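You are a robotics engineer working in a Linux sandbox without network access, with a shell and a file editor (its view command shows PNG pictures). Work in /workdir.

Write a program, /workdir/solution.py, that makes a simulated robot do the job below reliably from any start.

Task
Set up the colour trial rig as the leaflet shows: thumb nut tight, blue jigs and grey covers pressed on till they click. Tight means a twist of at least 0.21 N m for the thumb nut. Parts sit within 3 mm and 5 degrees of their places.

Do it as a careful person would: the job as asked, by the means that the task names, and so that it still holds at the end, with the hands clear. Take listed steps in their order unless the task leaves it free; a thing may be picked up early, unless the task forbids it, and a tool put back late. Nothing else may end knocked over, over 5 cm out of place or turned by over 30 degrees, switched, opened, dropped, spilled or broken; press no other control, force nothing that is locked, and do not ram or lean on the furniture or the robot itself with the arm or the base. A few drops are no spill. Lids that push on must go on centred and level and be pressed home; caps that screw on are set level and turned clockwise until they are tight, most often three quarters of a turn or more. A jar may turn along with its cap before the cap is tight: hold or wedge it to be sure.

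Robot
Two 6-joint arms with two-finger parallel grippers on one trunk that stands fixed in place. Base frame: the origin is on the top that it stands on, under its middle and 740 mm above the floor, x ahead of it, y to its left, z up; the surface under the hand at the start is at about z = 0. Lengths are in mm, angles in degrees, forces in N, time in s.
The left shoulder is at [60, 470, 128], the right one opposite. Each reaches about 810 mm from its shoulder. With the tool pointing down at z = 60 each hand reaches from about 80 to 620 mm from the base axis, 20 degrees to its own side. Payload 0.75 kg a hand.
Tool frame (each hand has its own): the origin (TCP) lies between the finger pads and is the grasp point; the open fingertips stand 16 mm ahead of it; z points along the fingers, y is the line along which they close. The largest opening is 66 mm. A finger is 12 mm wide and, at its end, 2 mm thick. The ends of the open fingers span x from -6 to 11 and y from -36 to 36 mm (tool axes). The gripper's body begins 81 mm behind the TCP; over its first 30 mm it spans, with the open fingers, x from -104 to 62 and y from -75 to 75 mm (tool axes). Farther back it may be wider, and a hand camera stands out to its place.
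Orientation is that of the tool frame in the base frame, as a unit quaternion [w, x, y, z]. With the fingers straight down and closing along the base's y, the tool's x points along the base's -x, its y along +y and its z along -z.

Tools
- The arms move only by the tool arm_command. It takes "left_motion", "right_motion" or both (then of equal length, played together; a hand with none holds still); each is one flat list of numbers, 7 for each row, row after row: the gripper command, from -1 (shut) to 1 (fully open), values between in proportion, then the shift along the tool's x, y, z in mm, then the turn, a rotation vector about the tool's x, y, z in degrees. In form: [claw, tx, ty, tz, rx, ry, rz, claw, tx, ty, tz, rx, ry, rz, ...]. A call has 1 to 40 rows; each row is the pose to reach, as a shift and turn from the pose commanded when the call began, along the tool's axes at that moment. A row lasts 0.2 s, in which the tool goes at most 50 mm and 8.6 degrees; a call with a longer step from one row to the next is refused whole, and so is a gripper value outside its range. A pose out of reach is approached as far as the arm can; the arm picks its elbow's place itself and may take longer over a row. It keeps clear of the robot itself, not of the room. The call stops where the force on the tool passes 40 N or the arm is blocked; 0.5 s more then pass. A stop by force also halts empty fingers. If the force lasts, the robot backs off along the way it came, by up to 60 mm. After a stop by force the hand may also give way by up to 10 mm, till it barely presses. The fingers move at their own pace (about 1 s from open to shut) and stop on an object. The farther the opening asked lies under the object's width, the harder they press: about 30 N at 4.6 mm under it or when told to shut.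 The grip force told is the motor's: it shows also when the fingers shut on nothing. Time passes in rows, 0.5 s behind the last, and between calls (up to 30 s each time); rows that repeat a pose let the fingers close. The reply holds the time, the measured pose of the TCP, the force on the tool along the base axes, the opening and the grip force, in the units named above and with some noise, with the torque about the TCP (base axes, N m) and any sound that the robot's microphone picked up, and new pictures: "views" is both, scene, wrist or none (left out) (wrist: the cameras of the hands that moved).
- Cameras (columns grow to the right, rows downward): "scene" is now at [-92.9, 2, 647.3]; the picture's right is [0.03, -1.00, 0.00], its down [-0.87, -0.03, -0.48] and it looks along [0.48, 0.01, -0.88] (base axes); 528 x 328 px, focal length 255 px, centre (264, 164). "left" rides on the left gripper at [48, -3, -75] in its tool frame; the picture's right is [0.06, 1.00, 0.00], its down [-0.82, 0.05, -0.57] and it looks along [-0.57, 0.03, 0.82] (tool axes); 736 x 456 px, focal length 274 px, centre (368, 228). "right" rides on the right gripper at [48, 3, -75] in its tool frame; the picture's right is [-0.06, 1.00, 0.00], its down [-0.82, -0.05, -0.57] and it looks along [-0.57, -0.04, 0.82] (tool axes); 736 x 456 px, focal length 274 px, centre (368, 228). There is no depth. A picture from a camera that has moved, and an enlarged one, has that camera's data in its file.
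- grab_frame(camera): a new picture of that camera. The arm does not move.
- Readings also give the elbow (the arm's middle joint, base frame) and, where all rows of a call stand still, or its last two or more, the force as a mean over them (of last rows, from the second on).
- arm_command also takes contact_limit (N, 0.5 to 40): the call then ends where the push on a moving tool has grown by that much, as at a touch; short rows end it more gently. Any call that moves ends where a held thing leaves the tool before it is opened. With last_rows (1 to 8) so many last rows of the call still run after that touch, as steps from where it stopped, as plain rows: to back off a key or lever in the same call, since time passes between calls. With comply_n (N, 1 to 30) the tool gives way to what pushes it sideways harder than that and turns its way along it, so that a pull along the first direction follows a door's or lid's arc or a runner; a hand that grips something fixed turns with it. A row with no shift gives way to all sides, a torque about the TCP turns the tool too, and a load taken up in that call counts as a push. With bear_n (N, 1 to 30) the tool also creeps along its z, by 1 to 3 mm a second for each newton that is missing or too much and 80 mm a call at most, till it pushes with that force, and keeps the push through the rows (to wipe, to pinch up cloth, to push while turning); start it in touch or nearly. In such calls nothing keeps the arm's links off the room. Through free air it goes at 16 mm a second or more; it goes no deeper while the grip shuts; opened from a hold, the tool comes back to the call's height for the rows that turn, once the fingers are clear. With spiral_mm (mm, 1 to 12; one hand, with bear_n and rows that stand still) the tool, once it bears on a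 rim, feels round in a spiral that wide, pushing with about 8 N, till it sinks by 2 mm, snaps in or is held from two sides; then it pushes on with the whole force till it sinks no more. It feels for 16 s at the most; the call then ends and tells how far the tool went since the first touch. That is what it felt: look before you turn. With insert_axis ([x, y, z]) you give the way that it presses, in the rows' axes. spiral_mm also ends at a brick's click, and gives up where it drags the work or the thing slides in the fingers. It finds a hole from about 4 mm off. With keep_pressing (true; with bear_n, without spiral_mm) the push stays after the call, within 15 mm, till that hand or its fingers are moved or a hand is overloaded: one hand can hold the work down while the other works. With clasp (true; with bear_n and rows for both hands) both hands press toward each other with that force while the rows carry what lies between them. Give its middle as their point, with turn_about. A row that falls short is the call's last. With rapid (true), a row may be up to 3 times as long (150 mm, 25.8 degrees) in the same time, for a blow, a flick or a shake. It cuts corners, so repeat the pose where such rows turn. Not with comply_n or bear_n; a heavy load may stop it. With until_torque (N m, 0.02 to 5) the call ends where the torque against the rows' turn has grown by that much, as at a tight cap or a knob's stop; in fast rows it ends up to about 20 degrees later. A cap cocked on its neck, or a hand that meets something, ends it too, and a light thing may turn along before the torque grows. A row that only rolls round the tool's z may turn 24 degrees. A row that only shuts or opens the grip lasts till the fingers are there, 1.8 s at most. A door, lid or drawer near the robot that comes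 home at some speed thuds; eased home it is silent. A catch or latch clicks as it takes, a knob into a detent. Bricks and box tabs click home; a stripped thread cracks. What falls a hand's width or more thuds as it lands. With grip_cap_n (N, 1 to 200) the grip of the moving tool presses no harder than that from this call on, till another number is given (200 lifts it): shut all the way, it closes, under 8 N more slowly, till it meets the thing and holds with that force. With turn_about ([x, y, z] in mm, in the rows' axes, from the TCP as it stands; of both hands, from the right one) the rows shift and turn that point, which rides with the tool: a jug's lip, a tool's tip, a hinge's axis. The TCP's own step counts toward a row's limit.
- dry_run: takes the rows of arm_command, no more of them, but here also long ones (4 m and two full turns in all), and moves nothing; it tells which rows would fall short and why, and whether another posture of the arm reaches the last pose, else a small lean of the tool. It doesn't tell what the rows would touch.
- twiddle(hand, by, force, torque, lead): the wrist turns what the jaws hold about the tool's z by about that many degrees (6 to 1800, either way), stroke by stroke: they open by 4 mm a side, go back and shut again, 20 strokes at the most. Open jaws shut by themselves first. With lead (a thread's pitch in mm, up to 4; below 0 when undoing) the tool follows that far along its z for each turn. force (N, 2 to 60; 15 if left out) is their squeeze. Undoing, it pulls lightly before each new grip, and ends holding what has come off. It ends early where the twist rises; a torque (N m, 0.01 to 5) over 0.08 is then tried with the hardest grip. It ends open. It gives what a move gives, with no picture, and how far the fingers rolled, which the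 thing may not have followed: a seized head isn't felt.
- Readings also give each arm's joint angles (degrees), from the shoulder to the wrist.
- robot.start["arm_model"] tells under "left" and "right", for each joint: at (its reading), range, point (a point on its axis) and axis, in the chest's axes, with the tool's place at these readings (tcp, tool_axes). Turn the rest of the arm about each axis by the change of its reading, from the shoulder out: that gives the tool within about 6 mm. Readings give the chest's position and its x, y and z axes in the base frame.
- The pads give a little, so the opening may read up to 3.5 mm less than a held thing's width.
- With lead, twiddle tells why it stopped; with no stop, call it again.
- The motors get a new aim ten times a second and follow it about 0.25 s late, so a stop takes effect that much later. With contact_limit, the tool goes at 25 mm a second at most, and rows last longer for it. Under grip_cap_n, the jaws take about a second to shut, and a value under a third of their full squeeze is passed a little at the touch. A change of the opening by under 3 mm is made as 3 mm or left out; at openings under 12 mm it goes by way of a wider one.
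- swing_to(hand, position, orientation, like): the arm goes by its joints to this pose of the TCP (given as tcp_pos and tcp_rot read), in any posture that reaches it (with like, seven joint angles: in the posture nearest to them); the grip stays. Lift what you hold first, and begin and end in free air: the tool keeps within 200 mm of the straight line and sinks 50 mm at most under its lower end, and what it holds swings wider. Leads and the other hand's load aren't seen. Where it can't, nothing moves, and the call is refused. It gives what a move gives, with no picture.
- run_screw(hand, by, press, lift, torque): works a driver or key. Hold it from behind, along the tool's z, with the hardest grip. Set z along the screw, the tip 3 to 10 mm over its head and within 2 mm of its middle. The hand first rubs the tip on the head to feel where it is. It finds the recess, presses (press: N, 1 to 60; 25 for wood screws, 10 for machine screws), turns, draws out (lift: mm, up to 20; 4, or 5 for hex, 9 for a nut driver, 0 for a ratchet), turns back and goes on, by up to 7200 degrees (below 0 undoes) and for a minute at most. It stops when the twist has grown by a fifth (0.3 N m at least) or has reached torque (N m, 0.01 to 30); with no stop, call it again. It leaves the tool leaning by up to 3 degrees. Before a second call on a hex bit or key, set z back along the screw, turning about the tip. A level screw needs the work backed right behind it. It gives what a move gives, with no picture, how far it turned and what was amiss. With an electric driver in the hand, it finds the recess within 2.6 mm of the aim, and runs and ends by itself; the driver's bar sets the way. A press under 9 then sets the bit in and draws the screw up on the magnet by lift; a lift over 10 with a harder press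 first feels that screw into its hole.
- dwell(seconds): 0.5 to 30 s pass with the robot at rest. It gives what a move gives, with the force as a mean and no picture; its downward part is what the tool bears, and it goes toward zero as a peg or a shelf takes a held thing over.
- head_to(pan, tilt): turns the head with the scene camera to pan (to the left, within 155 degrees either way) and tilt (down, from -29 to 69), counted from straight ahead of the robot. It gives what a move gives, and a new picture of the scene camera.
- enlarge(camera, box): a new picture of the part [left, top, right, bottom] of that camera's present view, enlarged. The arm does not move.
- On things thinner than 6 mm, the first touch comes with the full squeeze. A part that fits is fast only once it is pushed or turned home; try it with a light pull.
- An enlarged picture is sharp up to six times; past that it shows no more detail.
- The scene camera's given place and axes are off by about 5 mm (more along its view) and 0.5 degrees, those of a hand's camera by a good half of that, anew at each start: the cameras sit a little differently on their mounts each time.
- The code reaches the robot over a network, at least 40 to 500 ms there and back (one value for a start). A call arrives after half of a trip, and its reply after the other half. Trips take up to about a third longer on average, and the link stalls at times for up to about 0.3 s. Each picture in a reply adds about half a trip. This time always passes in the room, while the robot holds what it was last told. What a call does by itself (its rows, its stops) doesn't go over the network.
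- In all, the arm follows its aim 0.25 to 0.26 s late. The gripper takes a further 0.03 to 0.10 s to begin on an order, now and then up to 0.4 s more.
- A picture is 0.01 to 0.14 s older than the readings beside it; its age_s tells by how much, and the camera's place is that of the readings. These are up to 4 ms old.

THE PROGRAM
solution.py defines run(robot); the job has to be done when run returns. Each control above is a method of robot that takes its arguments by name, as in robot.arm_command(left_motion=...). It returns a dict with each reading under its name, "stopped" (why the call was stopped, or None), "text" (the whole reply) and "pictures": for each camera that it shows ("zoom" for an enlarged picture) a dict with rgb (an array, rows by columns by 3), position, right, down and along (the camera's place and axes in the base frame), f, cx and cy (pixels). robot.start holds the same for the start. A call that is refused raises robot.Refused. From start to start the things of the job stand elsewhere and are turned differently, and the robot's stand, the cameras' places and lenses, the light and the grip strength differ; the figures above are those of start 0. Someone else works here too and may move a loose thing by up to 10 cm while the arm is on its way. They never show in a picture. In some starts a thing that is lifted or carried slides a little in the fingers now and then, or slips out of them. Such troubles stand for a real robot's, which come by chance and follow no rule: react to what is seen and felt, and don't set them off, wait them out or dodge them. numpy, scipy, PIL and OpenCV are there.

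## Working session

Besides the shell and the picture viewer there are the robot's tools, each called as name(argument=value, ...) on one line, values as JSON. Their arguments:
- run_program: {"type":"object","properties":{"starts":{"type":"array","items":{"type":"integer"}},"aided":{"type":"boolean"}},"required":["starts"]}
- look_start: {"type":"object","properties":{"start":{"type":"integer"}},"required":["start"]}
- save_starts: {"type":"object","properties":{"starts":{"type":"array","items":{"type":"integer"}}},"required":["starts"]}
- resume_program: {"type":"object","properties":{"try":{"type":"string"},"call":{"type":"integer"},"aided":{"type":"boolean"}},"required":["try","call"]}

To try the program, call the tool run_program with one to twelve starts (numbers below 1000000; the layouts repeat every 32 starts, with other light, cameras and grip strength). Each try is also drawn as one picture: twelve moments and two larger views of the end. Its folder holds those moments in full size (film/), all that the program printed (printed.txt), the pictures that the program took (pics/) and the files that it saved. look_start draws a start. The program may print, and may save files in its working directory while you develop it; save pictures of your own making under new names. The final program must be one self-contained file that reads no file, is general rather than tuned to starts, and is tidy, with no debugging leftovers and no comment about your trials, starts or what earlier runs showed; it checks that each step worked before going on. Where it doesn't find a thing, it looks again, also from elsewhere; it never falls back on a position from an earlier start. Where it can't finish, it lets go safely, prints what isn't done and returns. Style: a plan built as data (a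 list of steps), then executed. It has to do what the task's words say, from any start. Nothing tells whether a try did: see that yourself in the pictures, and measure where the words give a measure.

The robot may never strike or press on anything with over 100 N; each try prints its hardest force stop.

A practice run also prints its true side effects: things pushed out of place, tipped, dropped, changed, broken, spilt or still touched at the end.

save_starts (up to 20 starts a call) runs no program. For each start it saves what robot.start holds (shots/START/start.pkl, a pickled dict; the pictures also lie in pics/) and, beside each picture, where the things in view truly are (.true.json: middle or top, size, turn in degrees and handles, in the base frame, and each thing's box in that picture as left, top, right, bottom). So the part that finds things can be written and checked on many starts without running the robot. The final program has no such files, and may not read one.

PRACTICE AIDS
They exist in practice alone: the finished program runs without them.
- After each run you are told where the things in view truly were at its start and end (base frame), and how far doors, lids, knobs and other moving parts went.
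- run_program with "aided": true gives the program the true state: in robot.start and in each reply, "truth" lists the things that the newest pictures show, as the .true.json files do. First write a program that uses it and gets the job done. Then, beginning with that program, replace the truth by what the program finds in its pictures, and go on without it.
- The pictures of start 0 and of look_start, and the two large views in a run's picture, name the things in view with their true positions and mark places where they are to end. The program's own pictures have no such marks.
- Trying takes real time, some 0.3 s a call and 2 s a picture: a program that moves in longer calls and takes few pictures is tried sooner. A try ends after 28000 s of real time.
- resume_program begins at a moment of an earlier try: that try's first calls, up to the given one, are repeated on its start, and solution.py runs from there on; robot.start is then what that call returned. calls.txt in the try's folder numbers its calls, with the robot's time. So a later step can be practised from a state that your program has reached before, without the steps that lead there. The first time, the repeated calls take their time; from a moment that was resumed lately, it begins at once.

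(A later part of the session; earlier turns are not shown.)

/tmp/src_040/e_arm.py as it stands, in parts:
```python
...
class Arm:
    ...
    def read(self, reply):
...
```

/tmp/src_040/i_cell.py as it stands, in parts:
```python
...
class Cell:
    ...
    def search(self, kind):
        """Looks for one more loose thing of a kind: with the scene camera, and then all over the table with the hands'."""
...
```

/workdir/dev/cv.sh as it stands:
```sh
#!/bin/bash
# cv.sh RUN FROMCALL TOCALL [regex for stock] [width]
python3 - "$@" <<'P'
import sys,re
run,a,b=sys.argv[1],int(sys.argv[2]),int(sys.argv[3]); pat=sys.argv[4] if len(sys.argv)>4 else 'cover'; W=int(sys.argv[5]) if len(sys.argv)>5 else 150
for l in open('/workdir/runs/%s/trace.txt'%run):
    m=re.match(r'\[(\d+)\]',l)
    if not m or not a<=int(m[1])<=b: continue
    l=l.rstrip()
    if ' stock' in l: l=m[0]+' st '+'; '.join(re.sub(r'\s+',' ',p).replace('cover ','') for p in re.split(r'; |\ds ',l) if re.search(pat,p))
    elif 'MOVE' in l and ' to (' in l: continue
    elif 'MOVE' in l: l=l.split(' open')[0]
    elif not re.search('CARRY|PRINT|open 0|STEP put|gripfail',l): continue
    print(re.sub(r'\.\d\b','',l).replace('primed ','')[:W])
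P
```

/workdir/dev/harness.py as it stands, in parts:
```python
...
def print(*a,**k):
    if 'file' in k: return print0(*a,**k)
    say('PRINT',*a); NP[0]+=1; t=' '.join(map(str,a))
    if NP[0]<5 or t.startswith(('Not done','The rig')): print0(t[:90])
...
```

run_program(starts=[96,98,100,103,104,107,110,117,114,115,116,108], aided=true)

```text
start 96: the program ran to its end; ended at 1848 s after 817 calls; force stops 0; side effects: none; picture: runs/040_start96/film.png
truly, at the start (base frame, mm): drive wheel middle [228.0, 205.0, 12.0], turned -20.0 degrees; spray shield middle [435.0, 223.0, 10.0], turned -2.0 degrees; wheel spindle middle [300.0, 390.0, 41.0], turned 117.0 degrees; drip cone middle [469.0, -65.0, 10.0], turned -49.0 degrees; wheel spindle middle [138.0, 262.0, 41.0], turned -170.0 degrees; drip cone middle [160.0, -62.0, 10.0], turned 20.0 degrees; wheel spindle middle [109.0, 98.0, 41.0], turned -74.0 degrees; drip cone middle [350.0, -211.0, 10.0], turned 166.0 degrees; wheel spindle middle [614.0, 316.0, 41.0], turned 70.0 degrees; drip cone middle [183.0, 88.0, 10.0], turned -50.0 degrees; thumb nut middle [212.0, 21.0, 8.0], turned 163.0 degrees; trial jig middle [504.0, 87.0, 8.0], turned -43.0 degrees; primed cover middle [259.0, -108.0, 12.0], turned -170.0 degrees; trial jig middle [512.0, -450.0, 8.0], turned 133.0 degrees; primed cover middle [308.0, -461.0, 12.0], turned 0.0 degrees; trial jig middle [109.0, -179.0, 8.0], turned 68.0 degrees
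truly, at the end (base frame, mm): spray shield middle [338.0, 20.0, 65.0], turned 0.0 degrees; wheel spindle middle [380.0, 62.0, 71.0], turned 88.0 degrees; drip cone middle [296.0, -22.0, 68.0], turned -5.0 degrees; drip cone middle [295.0, 62.0, 68.0], turned 35.0 degrees; wheel spindle middle [380.0, -23.0, 71.0], turned -106.0 degrees; drip cone middle [381.0, -22.0, 68.0], turned -180.0 degrees; drip cone middle [381.0, 63.0, 68.0], turned -19.0 degrees; thumb nut middle [338.0, 20.0, 82.0], turned 106.0 degrees; trial jig middle [380.0, 62.0, 130.0], turned -89.0 degrees; primed cover middle [295.0, 63.0, 168.0], turned -91.0 degrees; trial jig middle [295.0, 63.0, 130.0], turned -90.0 degrees; primed cover middle [296.0, -23.0, 168.0], turned 89.0 degrees; trial jig middle [296.0, -23.0, 130.0], turned -91.0 degrees; primed cover middle [380.0, 62.0, 168.0], turned -89.0 degrees; trial jig middle [380.0, -23.0, 130.0], turned -91.0 degrees; primed cover middle [380.0, -23.0, 168.0], turned -90.0 degrees
The rig is set up.

start 98: the program ran to its end; ended at 1626 s after 810 calls; force stops 0; side effects: none; picture: runs/040_start98/film.png
truly, at the start (base frame, mm): drive wheel middle [236.0, 179.0, 12.0], turned 91.0 degrees; spray shield middle [392.0, 212.0, 10.0], turned -102.0 degrees; wheel spindle middle [596.0, 423.0, 41.0], turned -98.0 degrees; drip cone middle [498.0, 32.0, 10.0], turned -161.0 degrees; wheel spindle middle [190.0, 272.0, 41.0], turned 20.0 degrees; drip cone middle [442.0, -79.0, 10.0], turned -18.0 degrees; wheel spindle middle [446.0, 357.0, 41.0], turned 107.0 degrees; drip cone middle [196.0, -194.0, 10.0], turned 69.0 degrees; wheel spindle middle [166.0, 370.0, 41.0], turned 91.0 degrees; drip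 cone middle [573.0, -261.0, 10.0], turned -67.0 degrees; thumb nut middle [183.0, 89.0, 8.0], turned 69.0 degrees; trial jig middle [541.0, -348.0, 8.0], turned -3.0 degrees; primed cover middle [110.0, -228.0, 12.0], turned -16.0 degrees; trial jig middle [419.0, -144.0, 14.0], turned -79.0 degrees; primed cover middle [299.0, -338.0, 12.0], turned 63.0 degrees; trial jig middle [414.0, -304.0, 14.0], turned 115.0 degrees
truly, at the end (base frame, mm): spray shield middle [339.0, 19.0, 65.0], turned -90.0 degrees; wheel spindle middle [380.0, -23.0, 71.0], turned -158.0 degrees; drip cone middle [380.0, 62.0, 68.0], turned -160.0 degrees; drip cone middle [296.0, -22.0, 68.0], turned 43.0 degrees; wheel spindle middle [380.0, 63.0, 71.0], turned 64.0 degrees; drip cone middle [380.0, -23.0, 68.0], turned 70.0 degrees; drip cone middle [295.0, 63.0, 68.0], turned -22.0 degrees; thumb nut middle [338.0, 20.0, 82.0], turned 88.0 degrees; trial jig middle [296.0, 62.0, 130.0], turned -88.0 degrees; primed cover middle [295.0, -22.0, 168.0], turned 90.0 degrees; trial jig middle [380.0, -23.0, 130.0], turned -90.0 degrees; primed cover middle [296.0, 62.0, 168.0], turned 91.0 degrees; trial jig middle [380.0, 63.0, 130.0], turned -90.0 degrees; primed cover middle [380.0, 63.0, 168.0], turned -90.0 degrees; trial jig middle [295.0, -22.0, 130.0], turned -90.0 degrees; primed cover middle [380.0, -23.0, 168.0], turned -90.0 degrees
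The rig is set up.

start 100: the program ran to its end; ended at 1898 s after 795 calls; force stops 0; side effects: none; picture: runs/040_start100/film.png
truly, at the start (base frame, mm): drive wheel middle [263.0, 190.0, 12.0], turned -154.0 degrees; spray shield middle [438.0, 245.0, 10.0], turned -90.0 degrees; wheel spindle middle [287.0, 295.0, 41.0], turned -175.0 degrees; drip cone middle [502.0, 93.0, 10.0], turned 85.0 degrees; wheel spindle middle [366.0, 419.0, 41.0], turned 2.0 degrees; drip cone middle [490.0, -3.0, 10.0], turned 96.0 degrees; wheel spindle middle [614.0, 273.0, 41.0], turned 31.0 degrees; drip cone middle [154.0, 5.0, 10.0], turned -19.0 degrees; wheel spindle middle [126.0, 180.0, 41.0], turned 52.0 degrees; drip cone middle [169.0, -232.0, 10.0], turned -48.0 degrees; thumb nut middle [354.0, -114.0, 8.0], turned -77.0 degrees; trial jig middle [322.0, -438.0, 8.0], turned 92.0 degrees; primed cover middle [232.0, -453.0, 12.0], turned 14.0 degrees; trial jig middle [518.0, -166.0, 13.0], turned -27.0 degrees; primed cover middle [317.0, -313.0, 12.0], turned 78.0 degrees; trial jig middle [210.0, -126.0, 8.0], turned -45.0 degrees
truly, at the end (base frame, mm): spray shield middle [337.0, 20.0, 65.0], turned -90.0 degrees; drip cone middle [380.0, 62.0, 68.0], turned 86.0 degrees; wheel spindle middle [380.0, 63.0, 71.0], turned -27.0 degrees; drip cone middle [295.0, -23.0, 68.0], turned 95.0 degrees; wheel spindle middle [380.0, -23.0, 71.0], turned -13.0 degrees; drip cone middle [295.0, 62.0, 68.0], turned -4.0 degrees; drip cone middle [381.0, -23.0, 68.0], turned -55.0 degrees; thumb nut middle [338.0, 20.0, 82.0], turned -58.0 degrees; trial jig middle [380.0, 63.0, 130.0], turned -89.0 degrees; primed cover middle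 [295.0, 63.0, 168.0], turned -90.0 degrees; trial jig middle [295.0, -22.0, 130.0], turned -90.0 degrees; primed cover middle [380.0, 63.0, 168.0], turned 91.0 degrees; trial jig middle [380.0, -23.0, 130.0], turned -90.0 degrees; primed cover middle [380.0, -23.0, 168.0], turned -89.0 degrees; trial jig middle [295.0, 63.0, 130.0], turned -90.0 degrees; primed cover middle [295.0, -22.0, 168.0], turned 90.0 degrees
The rig is set up.

start 103: the program ran to its end; ended at 2415 s after 1120 calls; force stops 0; side effects: none; picture: runs/040_start103/film.png
truly, at the start (base frame, mm): drive wheel middle [117.0, 199.0, 12.0], turned -125.0 degrees; spray shield middle [438.0, 245.0, 10.0], turned -90.0 degrees; wheel spindle middle [308.0, 338.0, 41.0], turned 103.0 degrees; drip cone middle [316.0, -177.0, 10.0], turned -150.0 degrees; wheel spindle middle [157.0, 324.0, 41.0], turned -25.0 degrees; drip cone middle [135.0, -183.0, 10.0], turned -1.0 degrees; wheel spindle middle [207.0, 410.0, 41.0], turned 130.0 degrees; drip cone middle [129.0, -88.0, 10.0], turned -93.0 degrees; wheel spindle middle [632.0, 358.0, 41.0], turned -82.0 degrees; drip cone middle [365.0, -456.0, 10.0], turned 142.0 degrees; thumb nut middle [292.0, 151.0, 8.0], turned -29.0 degrees; trial jig middle [209.0, -328.0, 8.0], turned 5.0 degrees; primed cover middle [471.0, -39.0, 12.0], turned 93.0 degrees; trial jig middle [462.0, 180.0, 13.0], turned -53.0 degrees; primed cover middle [552.0, -386.0, 12.0], turned 119.0 degrees; trial jig middle [441.0, -188.0, 18.0], turned 20.0 degrees
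truly, at the end (base frame, mm): spray shield middle [339.0, 20.0, 65.0], turned -90.0 degrees; wheel spindle middle [380.0, 63.0, 71.0], turned 91.0 degrees; drip cone middle [296.0, 62.0, 68.0], turned -110.0 degrees; drip cone middle [381.0, -22.0, 68.0], turned -16.0 degrees; drip cone middle [380.0, 62.0, 68.0], turned -63.0 degrees; wheel spindle middle [381.0, -22.0, 71.0], turned -128.0 degrees; drip cone middle [296.0, -23.0, 68.0], turned -157.0 degrees; thumb nut middle [338.0, 20.0, 82.0], turned -21.0 degrees; trial jig middle [296.0, -23.0, 130.0], turned -89.0 degrees; primed cover middle [381.0, -22.0, 168.0], turned -91.0 degrees; trial jig middle [380.0, 63.0, 130.0], turned -89.0 degrees; primed cover middle [296.0, -23.0, 168.0], turned 91.0 degrees; trial jig middle [381.0, -22.0, 130.0], turned -91.0 degrees; primed cover middle [296.0, 62.0, 168.0], turned 90.0 degrees; trial jig middle [296.0, 62.0, 130.0], turned -90.0 degrees; primed cover middle [380.0, 63.0, 168.0], turned 91.0 degrees
Could not put on the far right jig: the right arm stopped: stopped in row 5 (right hand): 
Could not put on the far left cover: the primed cover was missed.
Could not put on the near left cover: the right arm stopped: stopped in row 14 (right hand
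Could not put on the near left cover: no primed cover could be taken up.
The rig is set up.

start 104: the program ran to its end; ended at 1754 s after 850 calls; force stops 0; side effects: none; picture: runs/040_start104/film.png
truly, at the start (base frame, mm): drive wheel middle [208.0, 62.0, 12.0], turned 63.0 degrees; spray shield middle [434.0, 157.0, 10.0], turned -90.0 degrees; wheel spindle middle [486.0, -7.0, 41.0], turned 45.0 degrees; drip cone middle [502.0, -98.0, 10.0], turned 80.0 degrees; wheel spindle middle [92.0, 62.0, 41.0], turned 44.0 degrees; drip cone middle [191.0, -78.0, 10.0], turned -48.0 degrees; wheel spindle middle [110.0, 243.0, 41.0], turned -176.0 degrees; drip cone middle [379.0, -507.0, 10.0], turned 95.0 degrees; wheel spindle middle [213.0, 285.0, 41.0], turned -144.0 degrees; drip cone middle [312.0, 113.0, 10.0], turned 170.0 degrees; thumb nut middle [440.0, -130.0, 8.0], turned -87.0 degrees; trial jig middle [386.0, -205.0, 10.0], turned -94.0 degrees; primed cover middle [272.0, -351.0, 12.0], turned -76.0 degrees; trial jig middle [411.0, -291.0, 12.0], turned 5.0 degrees; primed cover middle [379.0, -399.0, 12.0], turned -101.0 degrees; trial jig middle [534.0, -357.0, 14.0], turned -97.0 degrees
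truly, at the end (base frame, mm): spray shield middle [339.0, -81.0, 65.0], turned -91.0 degrees; wheel spindle middle [380.0, -122.0, 71.0], turned 44.0 degrees; drip cone middle [296.0, -38.0, 68.0], turned 93.0 degrees; wheel spindle middle [380.0, -37.0, 71.0], turned 14.0 degrees; drip cone middle [381.0, -37.0, 68.0], turned -63.0 degrees; wheel spindle middle [295.0, -38.0, 71.0], turned -162.0 degrees; drip cone middle [380.0, -122.0, 68.0], turned 140.0 degrees; wheel spindle middle [296.0, -123.0, 71.0], turned -111.0 degrees; drip cone middle [296.0, -122.0, 68.0], turned 169.0 degrees; thumb nut middle [338.0, -80.0, 82.0], turned -24.0 degrees; trial jig middle [380.0, -122.0, 130.0], turned -91.0 degrees; primed cover middle [380.0, -122.0, 168.0], turned -90.0 degrees; trial jig middle [380.0, -37.0, 130.0], turned -89.0 degrees; primed cover middle [380.0, -37.0, 168.0], turned 91.0 degrees; trial jig middle [295.0, -38.0, 130.0], turned -89.0 degrees; primed cover middle [295.0, -38.0, 168.0], turned 91.0 degrees
The rig is set up.

start 107: the program ran to its end; ended at 1771 s after 876 calls; force stops 0; side effects: none; picture: runs/040_start107/film.png
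truly, at the start (base frame, mm): drive wheel middle [93.0, 127.0, 12.0], turned 59.0 degrees; spray shield middle [421.0, 245.0, 10.0], turned -84.0 degrees; wheel spindle middle [178.0, 337.0, 41.0], turned 70.0 degrees; drip cone middle [475.0, -27.0, 10.0], turned 153.0 degrees; wheel spindle middle [224.0, 425.0, 41.0], turned -104.0 degrees; drip cone middle [503.0, -96.0, 10.0], turned -25.0 degrees; wheel spindle middle [359.0, 380.0, 41.0], turned -9.0 degrees; drip cone middle [174.0, -51.0, 10.0], turned 33.0 degrees; wheel spindle middle [616.0, 327.0, 41.0], turned 164.0 degrees; drip cone middle [343.0, -147.0, 10.0], turned 17.0 degrees; thumb nut middle [173.0, 230.0, 8.0], turned -131.0 degrees; trial jig middle [243.0, 76.0, 19.0], turned 179.0 degrees; primed cover middle [481.0, 55.0, 12.0], turned 16.0 degrees; trial jig middle [566.0, -259.0, 8.0], turned 59.0 degrees; primed cover middle [279.0, -267.0, 12.0], turned 170.0 degrees; trial jig middle [359.0, -202.0, 8.0], turned 70.0 degrees
truly, at the end (base frame, mm): spray shield middle [339.0, 20.0, 65.0], turned -90.0 degrees; drip cone middle [296.0, -23.0, 68.0], turned 170.0 degrees; drip cone middle [296.0, 62.0, 68.0], turned -4.0 degrees; wheel spindle middle [296.0, -23.0, 71.0], turned -53.0 degrees; wheel spindle middle [380.0, -22.0, 71.0], turned 121.0 degrees; thumb nut middle [338.0, 20.0, 82.0], turned -128.0 degrees; trial jig middle [295.0, 62.0, 130.0], turned -89.0 degrees; primed cover middle [295.0, 62.0, 168.0], turned 91.0 degrees; trial jig middle [296.0, -23.0, 130.0], turned -91.0 degrees; primed cover middle [380.0, 63.0, 168.0], turned -90.0 degrees; trial jig middle [380.0, -22.0, 130.0], turned -91.0 degrees; primed cover middle [296.0, -23.0, 168.0], turned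 89.0 degrees; trial jig middle [380.0, 63.0, 130.0], turned -90.0 degrees; primed cover middle [380.0, -22.0, 168.0], turned 89.0 degrees; side plate middle [277.0, 505.0, 22.0], turned -90.0 degrees; white bonnet middle [113.0, -615.0, 30.0], turned 90.0 degrees
The rig is set up.

start 110: the program ran to its end; ended at 1830 s after 918 calls; force stops 0; side effects: none; picture: runs/040_start110/film.png
truly, at the start (base frame, mm): drive wheel middle [79.0, 177.0, 12.0], turned -1.0 degrees; spray shield middle [438.0, 45.0, 10.0], turned -90.0 degrees; wheel spindle middle [246.0, 70.0, 41.0], turned 178.0 degrees; drip cone middle [498.0, -223.0, 10.0], turned 131.0 degrees; wheel spindle middle [579.0, 193.0, 41.0], turned 53.0 degrees; drip cone middle [244.0, -41.0, 10.0], turned 129.0 degrees; wheel spindle middle [597.0, 109.0, 41.0], turned 169.0 degrees; drip cone middle [266.0, -378.0, 10.0], turned -122.0 degrees; wheel spindle middle [302.0, 161.0, 41.0], turned 170.0 degrees; drip cone middle [542.0, -611.0, 10.0], turned 81.0 degrees; thumb nut middle [516.0, -155.0, 8.0], turned -126.0 degrees; trial jig middle [217.0, -588.0, 8.0], turned 128.0 degrees; primed cover middle [227.0, -271.0, 12.0], turned -23.0 degrees; trial jig middle [373.0, -248.0, 49.0], turned 114.0 degrees; primed cover middle [94.0, -316.0, 12.0], turned 176.0 degrees; trial jig middle [426.0, -614.0, 8.0], turned 173.0 degrees
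truly, at the end (base frame, mm): drive wheel middle [338.0, -180.0, 42.0], turned 1.0 degrees; spray shield middle [339.0, -180.0, 65.0], turned -90.0 degrees; wheel spindle middle [380.0, -138.0, 71.0], turned 149.0 degrees; drip cone middle [381.0, -138.0, 68.0], turned 145.0 degrees; wheel spindle middle [295.0, -222.0, 71.0], turned 6.0 degrees; drip cone middle [296.0, -222.0, 68.0], turned 115.0 degrees; wheel spindle middle [296.0, -138.0, 71.0], turned 123.0 degrees; drip cone middle [381.0, -222.0, 68.0], turned -125.0 degrees; wheel spindle middle [380.0, -223.0, 71.0], turned 170.0 degrees; drip cone middle [296.0, -138.0, 68.0], turned 157.0 degrees; thumb nut middle [338.0, -180.0, 82.0], turned -157.0 degrees; trial jig middle [296.0, -138.0, 130.0], turned -90.0 degrees; primed cover middle [295.0, -222.0, 168.0], turned 90.0 degrees; trial jig middle [380.0, -138.0, 130.0], turned -90.0 degrees; primed cover middle [380.0, -223.0, 168.0], turned -90.0 degrees; trial jig middle [380.0, -223.0, 130.0], turned -89.0 degrees
Could not put on the drive wheel: the right arm stopped: stopped in row 5 (right hand): th
Could not put on the near right jig: the right arm stopped: stopped in row 6 (right hand):
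Could not put on the near right jig: the right arm stopped: stopped in row 6 (right hand):
The rig is set up.

start 117: the program ran to its end; ended at 2061 s after 826 calls; force stops 0; side effects: none; picture: runs/040_start117/film.png
truly, at the start (base frame, mm): drive wheel middle [146.0, -74.0, 12.0], turned 178.0 degrees; spray shield middle [425.0, 183.0, 10.0], turned -79.0 degrees; wheel spindle middle [145.0, 352.0, 41.0], turned -33.0 degrees; drip cone middle [600.0, 196.0, 10.0], turned 131.0 degrees; wheel spindle middle [279.0, 226.0, 41.0], turned 132.0 degrees; drip cone middle [593.0, -386.0, 10.0], turned 145.0 degrees; wheel spindle middle [277.0, 306.0, 41.0], turned 103.0 degrees; drip cone middle [270.0, -461.0, 10.0], turned -169.0 degrees; wheel spindle middle [148.0, 92.0, 41.0], turned -102.0 degrees; drip cone middle [346.0, -367.0, 10.0], turned -91.0 degrees; thumb nut middle [310.0, 34.0, 8.0], turned -31.0 degrees; trial jig middle [217.0, -171.0, 8.0], turned -100.0 degrees; primed cover middle [89.0, -297.0, 12.0], turned 175.0 degrees; trial jig middle [184.0, -332.0, 8.0], turned -112.0 degrees; primed cover middle [403.0, -501.0, 12.0], turned 4.0 degrees; trial jig middle [440.0, -202.0, 12.0], turned -43.0 degrees
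truly, at the end (base frame, mm): spray shield middle [338.0, -81.0, 65.0], turned -90.0 degrees; wheel spindle middle [296.0, -123.0, 71.0], turned 150.0 degrees; drip cone middle [296.0, -123.0, 68.0], turned 101.0 degrees; wheel spindle middle [295.0, -38.0, 71.0], turned 113.0 degrees; drip cone middle [381.0, -122.0, 68.0], turned 175.0 degrees; wheel spindle middle [380.0, -122.0, 71.0], turned 30.0 degrees; drip cone middle [381.0, -38.0, 68.0], turned -124.0 degrees; wheel spindle middle [381.0, -38.0, 71.0], turned -132.0 degrees; drip cone middle [296.0, -37.0, 68.0], turned -47.0 degrees; thumb nut middle [338.0, -80.0, 82.0], turned -25.0 degrees; trial jig middle [381.0, -38.0, 130.0], turned -91.0 degrees; primed cover middle [381.0, -38.0, 168.0], turned 90.0 degrees; trial jig middle [380.0, -122.0, 130.0], turned -89.0 degrees; primed cover middle [380.0, -122.0, 168.0], turned 91.0 degrees; trial jig middle [296.0, -123.0, 130.0], turned -89.0 degrees; primed cover middle [295.0, -38.0, 168.0], turned 90.0 degrees
The rig is set up.

start 114: the program ran to its end; ended at 2603 s after 1148 calls; force stops 0; side effects: none; picture: runs/040_start114/film.png
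truly, at the start (base frame, mm): drive wheel middle [274.0, 117.0, 12.0], turned -176.0 degrees; spray shield middle [433.0, 161.0, 10.0], turned -96.0 degrees; wheel spindle middle [194.0, 158.0, 41.0], turned -6.0 degrees; drip cone middle [478.0, -158.0, 10.0], turned 69.0 degrees; wheel spindle middle [110.0, 316.0, 41.0], turned 87.0 degrees; drip cone middle [194.0, -26.0, 10.0], turned -128.0 degrees; wheel spindle middle [215.0, 299.0, 41.0], turned 21.0 degrees; drip cone middle [237.0, -421.0, 10.0], turned 153.0 degrees; wheel spindle middle [622.0, 220.0, 41.0], turned 85.0 degrees; drip cone middle [205.0, -161.0, 10.0], turned -39.0 degrees; thumb nut middle [494.0, 7.0, 8.0], turned 167.0 degrees; trial jig middle [157.0, -294.0, 8.0], turned 128.0 degrees; primed cover middle [272.0, -346.0, 12.0], turned -141.0 degrees; trial jig middle [561.0, -480.0, 8.0], turned -156.0 degrees; primed cover middle [365.0, -267.0, 12.0], turned 51.0 degrees; trial jig middle [255.0, -517.0, 8.0], turned -25.0 degrees
truly, at the end (base frame, mm): spray shield middle [338.0, -80.0, 65.0], turned -91.0 degrees; wheel spindle middle [295.0, -123.0, 71.0], turned 55.0 degrees; drip cone middle [296.0, -122.0, 68.0], turned 98.0 degrees; wheel spindle middle [380.0, -122.0, 71.0], turned -154.0 degrees; drip cone middle [381.0, -37.0, 68.0], turned -158.0 degrees; drip cone middle [296.0, -37.0, 68.0], turned -161.0 degrees; drip cone middle [380.0, -122.0, 68.0], turned -54.0 degrees; thumb nut middle [338.0, -80.0, 82.0], turned 159.0 degrees; trial jig middle [296.0, -37.0, 130.0], turned -90.0 degrees; primed cover middle [295.0, -123.0, 168.0], turned 89.0 degrees; trial jig middle [295.0, -123.0, 130.0], turned -91.0 degrees; primed cover middle [380.0, -122.0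, 168.0], turned -90.0 degrees; trial jig middle [380.0, -122.0, 130.0], turned -90.0 degrees; primed cover middle [381.0, -38.0, 168.0], turned 88.0 degrees; trial jig middle [381.0, -38.0, 130.0], turned -92.0 degrees; primed cover middle [296.0, -37.0, 168.0], turned -89.0 degrees
Could not put on the near left cover: the right arm stopped: stopped in row 4 (right hand)
Could not put on the near left cover: no primed cover could be taken up.
Could not put on the near left cover: the right arm stopped: stopped in row 6 (right hand)
The rig is set up.

start 115: the program ran to its end; ended at 1810 s after 819 calls; force stops 0; side effects: none; picture: runs/040_start115/film.png
truly, at the start (base frame, mm): drive wheel middle [165.0, 33.0, 12.0], turned 105.0 degrees; spray shield middle [422.0, 220.0, 10.0], turned -95.0 degrees; wheel spindle middle [229.0, 422.0, 41.0], turned -109.0 degrees; drip cone middle [482.0, 43.0, 10.0], turned 121.0 degrees; wheel spindle middle [629.0, 362.0, 41.0], turned 44.0 degrees; drip cone middle [289.0, 187.0, 10.0], turned 16.0 degrees; wheel spindle middle [427.0, 370.0, 41.0], turned 82.0 degrees; drip cone middle [194.0, 158.0, 10.0], turned -137.0 degrees; wheel spindle middle [285.0, 264.0, 41.0], turned 153.0 degrees; drip cone middle [635.0, -300.0, 10.0], turned 13.0 degrees; thumb nut middle [404.0, -90.0, 8.0], turned -43.0 degrees; trial jig middle [179.0, -87.0, 8.0], turned 170.0 degrees; primed cover middle [261.0, -197.0, 12.0], turned -28.0 degrees; trial jig middle [340.0, -137.0, 8.0], turned -112.0 degrees; primed cover middle [275.0, -410.0, 12.0], turned 21.0 degrees; trial jig middle [446.0, -408.0, 8.0], turned 24.0 degrees
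truly, at the end (base frame, mm): spray shield middle [337.0, 20.0, 65.0], turned -90.0 degrees; drip cone middle [295.0, -23.0, 68.0], turned 107.0 degrees; drip cone middle [295.0, 62.0, 68.0], turned 2.0 degrees; drip cone middle [380.0, 62.0, 68.0], turned -120.0 degrees; wheel spindle middle [380.0, 62.0, 71.0], turned 153.0 degrees; drip cone middle [381.0, -22.0, 68.0], turned 59.0 degrees; thumb nut middle [338.0, 20.0, 82.0], turned -52.0 degrees; trial jig middle [380.0, 62.0, 130.0], turned -90.0 degrees; primed cover middle [295.0, 62.0, 168.0], turned 88.0 degrees; trial jig middle [295.0, 62.0, 130.0], turned -92.0 degrees; primed cover middle [296.0, -23.0, 168.0], turned 89.0 degrees; trial jig middle [381.0, -23.0, 130.0], turned -88.0 degrees; primed cover middle [380.0, 62.0, 168.0], turned 89.0 degrees; trial jig middle [296.0, -23.0, 130.0], turned -90.0 degrees; primed cover middle [381.0, -23.0, 168.0], turned -88.0 degrees; side plate middle [277.0, 505.0, 22.0], turned -90.0 degrees
The rig is set up.

start 116: the program ran to its end; ended at 2293 s after 929 calls; force stops 0; side effects: none; picture: runs/040_start116/film.png
truly, at the start (base frame, mm): drive wheel middle [251.0, 210.0, 12.0], turned 93.0 degrees; spray shield middle [436.0, 239.0, 10.0], turned -98.0 degrees; wheel spindle middle [135.0, 328.0, 41.0], turned 34.0 degrees; drip cone middle [179.0, 7.0, 10.0], turned -120.0 degrees; wheel spindle middle [262.0, 297.0, 41.0], turned 82.0 degrees; drip cone middle [194.0, -158.0, 10.0], turned -25.0 degrees; wheel spindle middle [123.0, 130.0, 41.0], turned -56.0 degrees; drip cone middle [641.0, -282.0, 10.0], turned -85.0 degrees; wheel spindle middle [482.0, 439.0, 41.0], turned -2.0 degrees; drip cone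 middle [234.0, 121.0, 10.0], turned -154.0 degrees; thumb nut middle [507.0, 108.0, 8.0], turned -141.0 degrees; trial jig middle [453.0, -411.0, 8.0], turned 3.0 degrees; primed cover middle [150.0, -336.0, 12.0], turned 93.0 degrees; trial jig middle [165.0, -103.0, 8.0], turned -77.0 degrees; primed cover middle [385.0, -451.0, 12.0], turned 74.0 degrees; trial jig middle [513.0, -420.0, 8.0], turned 175.0 degrees
truly, at the end (base frame, mm): spray shield middle [338.0, 20.0, 65.0], turned -90.0 degrees; drip cone middle [296.0, 63.0, 68.0], turned -104.0 degrees; wheel spindle middle [380.0, 63.0, 71.0], turned 86.0 degrees; drip cone middle [380.0, -22.0, 68.0], turned -25.0 degrees; wheel spindle middle [380.0, -23.0, 71.0], turned -83.0 degrees; drip cone middle [296.0, -22.0, 68.0], turned -42.0 degrees; drip cone middle [381.0, 63.0, 68.0], turned -123.0 degrees; thumb nut middle [338.0, 20.0, 82.0], turned -153.0 degrees; trial jig middle [380.0, -23.0, 130.0], turned -90.0 degrees; primed cover middle [380.0, 63.0, 168.0], turned -90.0 degrees; trial jig middle [380.0, 63.0, 130.0], turned -90.0 degrees; primed cover middle [295.0, -22.0, 168.0], turned 90.0 degrees; trial jig middle [295.0, 63.0, 130.0], turned -90.0 degrees; primed cover middle [295.0, 63.0, 168.0], turned -90.0 degrees; trial jig middle [295.0, -22.0, 130.0], turned -90.0 degrees; primed cover middle [380.0, -23.0, 168.0], turned -90.0 degrees
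Could not put on the far right cover: the right arm stopped: stopped in row 3 (right hand)
The rig is set up.

start 108: the program ran to its end; ended at 1888 s after 846 calls; force stops 0; side effects: none; picture: runs/040_start108/film.png
truly, at the start (base frame, mm): drive wheel middle [267.0, 58.0, 12.0], turned 6.0 degrees; spray shield middle [443.0, 151.0, 10.0], turned -91.0 degrees; wheel spindle middle [155.0, 34.0, 41.0], turned -99.0 degrees; drip cone middle [466.0, -120.0, 10.0], turned -40.0 degrees; wheel spindle middle [129.0, 319.0, 41.0], turned 82.0 degrees; drip cone middle [488.0, -189.0, 10.0], turned 155.0 degrees; wheel spindle middle [139.0, 113.0, 41.0], turned 76.0 degrees; drip cone middle [627.0, -363.0, 10.0], turned 20.0 degrees; wheel spindle middle [275.0, 247.0, 41.0], turned 77.0 degrees; drip cone middle [75.0, -325.0, 10.0], turned 41.0 degrees; thumb nut middle [492.0, -38.0, 8.0], turned 141.0 degrees; trial jig middle [162.0, -283.0, 8.0], turned 159.0 degrees; primed cover middle [298.0, -542.0, 12.0], turned 10.0 degrees; trial jig middle [527.0, -496.0, 8.0], turned -159.0 degrees; primed cover middle [368.0, -242.0, 12.0], turned -167.0 degrees; trial jig middle [265.0, -283.0, 8.0], turned 14.0 degrees
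truly, at the end (base frame, mm): spray shield middle [338.0, -81.0, 65.0], turned -90.0 degrees; wheel spindle middle [380.0, -38.0, 71.0], turned -113.0 degrees; drip cone middle [296.0, -37.0, 68.0], turned -11.0 degrees; wheel spindle middle [296.0, -122.0, 71.0], turned -83.0 degrees; drip cone middle [380.0, -37.0, 68.0], turned -176.0 degrees; wheel spindle middle [295.0, -38.0, 71.0], turned 93.0 degrees; drip cone middle [296.0, -123.0, 68.0], turned -175.0 degrees; wheel spindle middle [380.0, -123.0, 71.0], turned 108.0 degrees; drip cone middle [380.0, -122.0, 68.0], turned -4.0 degrees; thumb nut middle [338.0, -80.0, 82.0], turned 84.0 degrees; trial jig middle [380.0, -38.0, 130.0], turned -91.0 degrees; primed cover middle [380.0, -123.0, 168.0], turned 91.0 degrees; trial jig middle [296.0, -122.0, 130.0], turned -90.0 degrees; primed cover middle [296.0, -122.0, 168.0], turned 90.0 degrees; trial jig middle [295.0, -38.0, 130.0], turned -89.0 degrees; primed cover middle [380.0, -38.0, 168.0], turned 89.0 degrees
The rig is set up.
```

```bash
cd /workdir; grep -n PRINT runs/040_start103/trace.txt runs/040_start114/trace.txt | cut -c1-150; a=$(grep "left the tool" runs/040_start103/trace.txt | grep PRINT | tail -1 | sed 's/^\[\([0-9]*\)\].*/\1/'); bash dev/cv.sh 040_start103 $((a-12)) $((a+190)) cover 150 | grep -v "open 0"
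```

```text
runs/040_start103/trace.txt:599:[519] PRINT Could not put on the far right jig: the right arm stopped: stopped in row 5 (right hand): the held thing l
runs/040_start103/trace.txt:768:[657] PRINT Could not put on the far left cover: the primed cover was missed.
runs/040_start103/trace.txt:862:[739] PRINT Could not put on the near left cover: the right arm stopped: stopped in row 14 (right hand): the held thin
runs/040_start103/trace.txt:1019:[882] PRINT Could not put on the near left cover: no primed cover could be taken up.
runs/040_start103/trace.txt:1317:[1120] PRINT The rig is set up.
runs/040_start114/trace.txt:778:[657] PRINT Could not put on the near left cover: the right arm stopped: stopped in row 4 (right hand): the held thing
runs/040_start114/trace.txt:990:[854] PRINT Could not put on the near left cover: no primed cover could be taken up.
runs/040_start114/trace.txt:1008:[879] PRINT Could not put on the near left cover: the right arm stopped: stopped in row 6 (right hand): the held thin
runs/040_start114/trace.txt:1348:[1148] PRINT The rig is set up.
[728] st 0.85 [ 330 -273 13] t92 d2
[728] CARRY cover right grasp 8 (357 -155 12 | tilt 90 yaw 65) to (147 -28 4 | tilt 22 yaw 30)
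[730] st 0.79 [ 374 -164 13] t90 d3
[739] PRINT Could not put on the near left cover: the right arm stopped: stopped in row 14 (right hand): the held thing left the tool; the commanded p
[755] st 0.85 [ 182 -151 16] t177 NEW; 0.83 [ 548 -384 14] t92 d0; 0.78 [ 330 -273 13] t92 d0
[755] STEP put_on near left cover cpu 160
[755] CARRY cover right grasp 88 (180 -150 31 | tilt 176 yaw 82) to (170 -127 29 | tilt 157 yaw 0)
[757] st 0.87 [ 181 -153 16] t179 d2
[772] st 0.69 [ 170 -129 17] t117 d5
[772] CARRY cover left grasp 73 (169 -142 24 | tilt 117 yaw -177) to (134 -13 12 | tilt 90 yaw 90)
[775] st 0.80 [ 169 -128 16] t148 d1
[775] CARRY cover right grasp 82 (169 -119 29 | tilt 147 yaw -0) to (160 -138 25 | tilt 135 yaw 120)
[778] st 0.83 [ 170 -130 15] t147 d2
[791] st 0.78 [ 174 -133 15] t152 d3
[791] CARRY cover right grasp 85 (167 -136 29 | tilt 151 yaw 119) to (175 -142 25 | tilt 135 yaw -150)
[793] st 0.82 [ 172 -133 13] t90 d3
[793] CARRY cover right grasp 73 (158 -140 12 | tilt 89 yaw 119) to (177 -146 12 | tilt 90 yaw -150)
[795] st 0.82 [ 174 -131 15] t149 d3
[795] CARRY cover right grasp 85 (166 -135 28 | tilt 149 yaw 119) to (175 -142 25 | tilt 135 yaw -150)
[797] st 0.83 [ 174 -132 15] t150 d0
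[810] st 0.86 [ 169 -131 15] t146 d1
[810] CARRY cover left grasp 76 (173 -138 28 | tilt 146 yaw -150) to (164 -13 19 | tilt 112 yaw -90)
[813] st 0.77 [ 170 -129 15] t97 d1
[813] CARRY cover right grasp 9 (177 -142 17 | tilt 97 yaw -151) to (170 -127 4 | tilt 22 yaw 0)
[816] st 0.81 [ 169 -130 15] t144 d1
[816] CARRY cover left grasp 76 (173 -138 28 | tilt 144 yaw -150) to (164 -13 19 | tilt 112 yaw -90)
[819] st 0.84 [ 169 -129 15] t145 d1
[833] st 0.83 [148 -12 14] t112 d0
[833] CARRY cover right grasp 79 (162 -12 19 | tilt 112 yaw -89) to (170 -117 21 | tilt 90 yaw 0)
[836] st 0.93 [149 -13 14] t112 d1
[851] st 0.81 [ 169 -147 15] t139 d12
[851] CARRY cover right grasp 79 (169 -136 27 | tilt 138 yaw -0) to (182 -140 19 | tilt 112 yaw -120)
[853] st 0.83 [ 169 -147 15] t145 d0
[867] st 0.91 [ 168 -132 14] t112 d0
[867] CARRY cover right grasp 73 (180 -139 19 | tilt 112 yaw -120) to (163 -20 12 | tilt 90 yaw -120)
[869] st 0.88 [ 168 -132 14] t112 d0
[882] st 0.93 [150 -13 13] t90 d1
[882] PRINT Could not put on the near left cover: no cover could be taken up.
[898] st 0.84 [150 -13 13] t90 d0; 0.83 [ 547 -384 15] t93 d0; 0.77 [ 330 -273 13] t92 d0
[898] STEP put_on near left cover cpu 461
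[898] CARRY cover left grasp 70 (163 -21 12 | tilt 90 yaw -119) to (157 120 12 | tilt 90 yaw -30)
[900] st 0.85 [150 -12 13] t90 d1
[915] st 0.88 [150 109 13] t90 d2
[915] CARRY cover left grasp 8 (157 122 12 | tilt 90 yaw -29) to (150 101 4 | tilt 22 yaw 180)
[917] st 0.86 [149 108 13] t91 d1
[917] CARRY cover left grasp 73 (156 121 13 | tilt 91 yaw -29) to (142 120 12 | tilt 90 yaw 30)
[919] st 0.84 [150 108 13] t90 d1
```

```bash
cd /workdir && bash dev/cv.sh 040_start114 650 1000 cover 120 | grep -v "open 0"; bash dev/cv.sh 040_start103 915 965 cover 120 | grep -v "open 0"
```

```text
[650] st 0.81 [ 366 -267 14] t92 d3
[657] PRINT Could not put on the near left cover: the right arm stopped: stopped in row 4 (right hand): the held thing l
[673] st 0.87 [ 273 -344 13] t92 d0; 0.82 [ 390 -530 15] t96 d3; 0.82 [ 361 -258 14] t115 NEW
[673] STEP put_on near left cover cpu 111
[673] CARRY cover right grasp 71 (351 -247 20 | tilt 115 yaw 43) to (134 -127 12 | tilt 90 yaw 90)
[675] st 0.86 [ 363 -259 15] t112 d2
[688] st 0.84 [ 154 -127 14] t111 d3
[688] CARRY cover right grasp 76 (139 -126 19 | tilt 111 yaw 89) to (150 -112 21 | tilt 90 yaw 0)
[690] st 0.87 [ 153 -127 14] t112 d0
[704] st 0.81 [ 145 -143 15] t138 d13
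[704] CARRY cover right grasp 76 (145 -132 26 | tilt 137 yaw -0) to (142 -115 19 | tilt 112 yaw 30)
[706] st 0.83 [ 145 -142 15] t145 d0
[721] st 0.86 [ 151 -128 14] t114 d1
[721] CARRY cover right grasp 79 (144 -115 20 | tilt 114 yaw 30) to (157 -114 21 | tilt 90 yaw -30)
[723] st 0.80 [ 153 -128 14] t112 d1
[738] st 0.75 [ 147 -132 14] t115 d2
[738] CARRY cover right grasp 79 (154 -119 20 | tilt 114 yaw -30) to (150 -112 21 | tilt 90 yaw 0)
[740] st 0.89 [ 147 -132 14] t114 d0
[753] st 0.82 [ 149 -132 14] t114 d1
[753] CARRY cover right grasp 76 (149 -118 20 | tilt 114 yaw 0) to (142 -114 21 | tilt 90 yaw 30)
[755] st 0.87 [ 147 -132 14] t114 d1
[769] st 0.83 [ 157 -133 14] t115 d6
[769] CARRY cover left grasp 79 (148 -121 20 | tilt 114 yaw 33) to (142 -114 21 | tilt 90 yaw 30)
[772] st 0.82 [ 159 -131 14] t113 d3
[788] st 0.69 [ 155 -142 15] t135 d12
[788] CARRY cover right grasp 76 (148 -132 25 | tilt 135 yaw 30) to (137 -135 19 | tilt 112 yaw 120)
[791] st 0.83 [ 154 -143 15] t145 d1
[791] CARRY cover right grasp 79 (149 -135 27 | tilt 144 yaw 31) to (162 -135 19 | tilt 112 yaw -120)
[793] st 0.85 [ 155 -144 15] t144 d0
[806] st 0.90 [ 148 -128 14] t114 d1
[806] CARRY cover right grasp 74 (160 -135 20 | tilt 114 yaw -120) to (163 -135 12 | tilt 90 yaw -120)
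[808] st 0.83 [ 149 -127 14] t114 d1
[821] st 0.86 [ 152 -130 13] t90 d2
[821] CARRY cover right grasp 9 (389 -546 16 | tilt 96 yaw 176) to (335 -447 4 | tilt 22 yaw -90)
[823] st 0.81 [ 396 -535 13] t90 d7
[837] st 0.81 [ 309 -448 15] t135 NEW GONE cover
[837] st 0.89 [ 274 -344 13] t92 d1; 0.81 [ 309 -448 15] t135 d0
[837] CARRY cover right grasp 79 (320 -448 25 | tilt 135 yaw -89) to (182 -275 19 | tilt 112 yaw -120)
[839] st 0.86 [ 312 -449 15] t146 d2
[854] st 0.88 [ 168 -267 14] t114 d0
[854] PRINT Could not put on the near left cover: no cover could be taken up.
[870] st 0.91 [ 152 -130 13] t90 d0; 0.85 [ 168 -267 14] t114 d0; 0.86 [ 274 -344 13] t92 d0
[870] STEP put_on near left cover cpu 229
[870] CARRY cover right grasp 74 (180 -274 20 | tilt 114 yaw -119) to (183 -275 12 | tilt 90 yaw -120)
[872] st 0.91 [ 168 -267 14] t111 d0
[879] PRINT Could not put on the near left cover: the right arm stopped: stopped in row 6 (right hand): the held thing l
[895] st 0.93 [ 152 -130 13] t90 d0; 0.84 [ 193 -277 14] t112 NEW; 0.83 [ 274 -344 13] t92 d0
[895] STEP put_on near left cover cpu 248
[895] CARRY cover right grasp 70 (181 -268 19 | tilt 112 yaw 55) to (162 -254 12 | tilt 90 yaw 30)
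[897] st 0.88 [ 273 -344 13] t90 d0; 0.80 [ 194 -279 14] t112 d2
[910] st 0.87 [ 168 -267 13] t88 d2
[910] CARRY cover right grasp 8 (160 -253 12 | tilt 88 yaw 30) to (170 -261 4 | tilt 22 yaw 0)
[912] st 0.89 [ 169 -267 13] t89 d1
[925] st 0.86 [ 170 -257 16] t0 d5
[925] MOVE 0.1s cover [ 170. -257.   16.] right final cost 1 grasp 0
[927] st 0.87 [ 170 -257 16] t0 d0
[958] STEP put_on far right cover cpu 273
[958] CARRY cover right grasp 9 (283 -356 12 | tilt 90 yaw -140) to (275 -267 4 | tilt 22 yaw -90)
[960] st 0.86 [ 272 -343 13] t92 d0
[960] CARRY cover right grasp 73 (165 -138 12 | tilt 90 yaw -120) to (157 -141 12 | tilt 90 yaw -150)
[962] st 0.93 [ 151 -131 13] t89 d1
[975] st 0.87 [ 151 -129 13] t90 d3
[975] CARRY cover right grasp 9 (158 -142 12 | tilt 90 yaw -149) to (150 -121 4 | tilt 22 yaw 0)
[977] st 0.88 [ 150 -129 13] t92 d1
[977] CARRY cover right grasp 70 (157 -142 13 | tilt 91 yaw -149) to (142 -141 12 | tilt 90 yaw 150)
[979] st 0.87 [ 152 -129 13] t89 d2
[992] st 0.84 [ 149 -127 13] t90 d1
[992] CARRY cover right grasp 8 (141 -140 12 | tilt 90 yaw 150) to (150 -121 4 | tilt 22 yaw 0)
[994] st 0.86 [ 150 -127 13] t92 d1
[994] CARRY cover right grasp 73 (142 -140 13 | tilt 91 yaw 150) to (150 -143 12 | tilt 90 yaw 180)
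[996] st 0.86 [ 150 -127 13] t90 d0
[915] st 0.88 [150 109 13] t90 d2
[915] CARRY cover left grasp 8 (157 122 12 | tilt 90 yaw -29) to (150 101 4 | tilt 22 yaw 180)
[917] st 0.86 [149 108 13] t91 d1
[917] CARRY cover left grasp 73 (156 121 13 | tilt 91 yaw -29) to (142 120 12 | tilt 90 yaw 30)
[919] st 0.84 [150 108 13] t90 d1
[932] st 0.85 [151 107 13] t90 d0
[932] CARRY cover left grasp 9 (142 120 12 | tilt 90 yaw 29) to (150 101 4 | tilt 22 yaw 180)
[934] st 0.80 [151 107 13] t90 d1
[950] st 0.82 [151 99 16] t0 d4
[950] MOVE 0.0s cover [151.  99.  16.] left final cost 0 grasp 0
[952] st 0.84 [151 99 16] t0 d0
```

```bash
cd /workdir && cat > dev/rel.py <<'E'
import re,glob,sys,collections
st=collections.defaultdict(collections.Counter); H=collections.Counter()
for f in sorted(sum((glob.glob('/workdir/runs/%s_*/trace.txt'%b) for b in sys.argv[1:]),[])):
    L=open(f).read().split('\n'); cur=None; state=0
    for l in L:
        if ' stock' in l and l.count(';')<2:
            for m in re.finditer(r'cover (\S+) \[[^\]]*\] t(\d+)',l):
                if float(m[1])>0.8 and int(m[2])>94: H[int(m[2])]+=1
        m=re.search(r'CARRY (.*?) (left|right) grasp (\d+) \(.*?tilt (\S+).* to \((\S+) (\S+) (\S+) \| tilt (\S+)',l)
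        if m: cur=m; state=0; continue
        if 'PRINT' in l or 'MOVE' in l: cur=None
        if cur and 'open 0.0 ->' in l: state=1
        elif cur and state==1 and re.search(r'  open \d',l): state=2
        elif cur and state==2 and ' stock' in l:
            name=cur[1].split()[-1]; C=[(abs(float(x[1])-float(cur[5]))+abs(float(x[2])-float(cur[6])),int(x[3])) for x in re.finditer(name+r' \S+ \[\s*(\S+)\s+(\S+)\s+\S+\] t(\d+)',l)]
            if C: st[name,round(float(cur[8])),round(float(cur[7]))][int(round(min(C)[1]/4)*4)]+=1
            cur=None
for k in sorted(st): print(k,dict(st[k]))
print(sorted(H.items()))
E
python3 dev/rel.py 03{0,1,2,3,4,5,6,7,8,9} 040
```

```text
('cone', 0, 0) {0: 1}
('cover', 0, 0) {0: 1}
('cover', 22, 5) {0: 225, 88: 7, 176: 1, 116: 1, 92: 1, 136: 1}
('cover', 27, 9) {88: 29, 112: 6, 144: 2, 0: 3, 116: 4, 140: 1, 156: 1, 96: 4, 120: 1, 92: 4, 160: 1}
('cover', 90, 13) {88: 134, 180: 1, 112: 8, 176: 1, 96: 4, 100: 2}
('cover', 90, 22) {92: 2, 88: 1, 144: 2, 136: 3, 140: 1, 116: 2, 112: 1}
('cover', 112, 20) {112: 11}
('cover', 112, 29) {112: 1}
('cover', 135, 26) {136: 2, 152: 4, 148: 1, 144: 1}
('cover', 135, 35) {116: 1, 88: 1, 136: 1}
('cover', 157, 30) {112: 1, 172: 1, 152: 1, 116: 1}
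('jig', 87, 6) {88: 80}
('nut', 22, 3) {0: 1}
('nut', 90, 14) {92: 1}
('nut', 102, 17) {92: 1}
('nut', 158, 20) {180: 1}
('spindle', 0, 0) {0: 25}
('spindle', 12, 5) {0: 6}
('spindle', 107, 26) {104: 1}
('wheel', 0, 0) {0: 3}
('wheel', 68, 32) {0: 2}
('wheel', 78, 34) {0: 1}
('wheel', 90, 36) {88: 2}
[(95, 3), (96, 7), (99, 2), (110, 9), (111, 6), (112, 27), (113, 2), (114, 9), (115, 1), (116, 1), (135, 3), (138, 1), (139, 2), (142, 1), (144, 4), (145, 8), (146, 3), (147, 1), (148, 6), (149, 1), (150, 1), (151, 1), (153, 1), (179, 3), (180, 3)]
```

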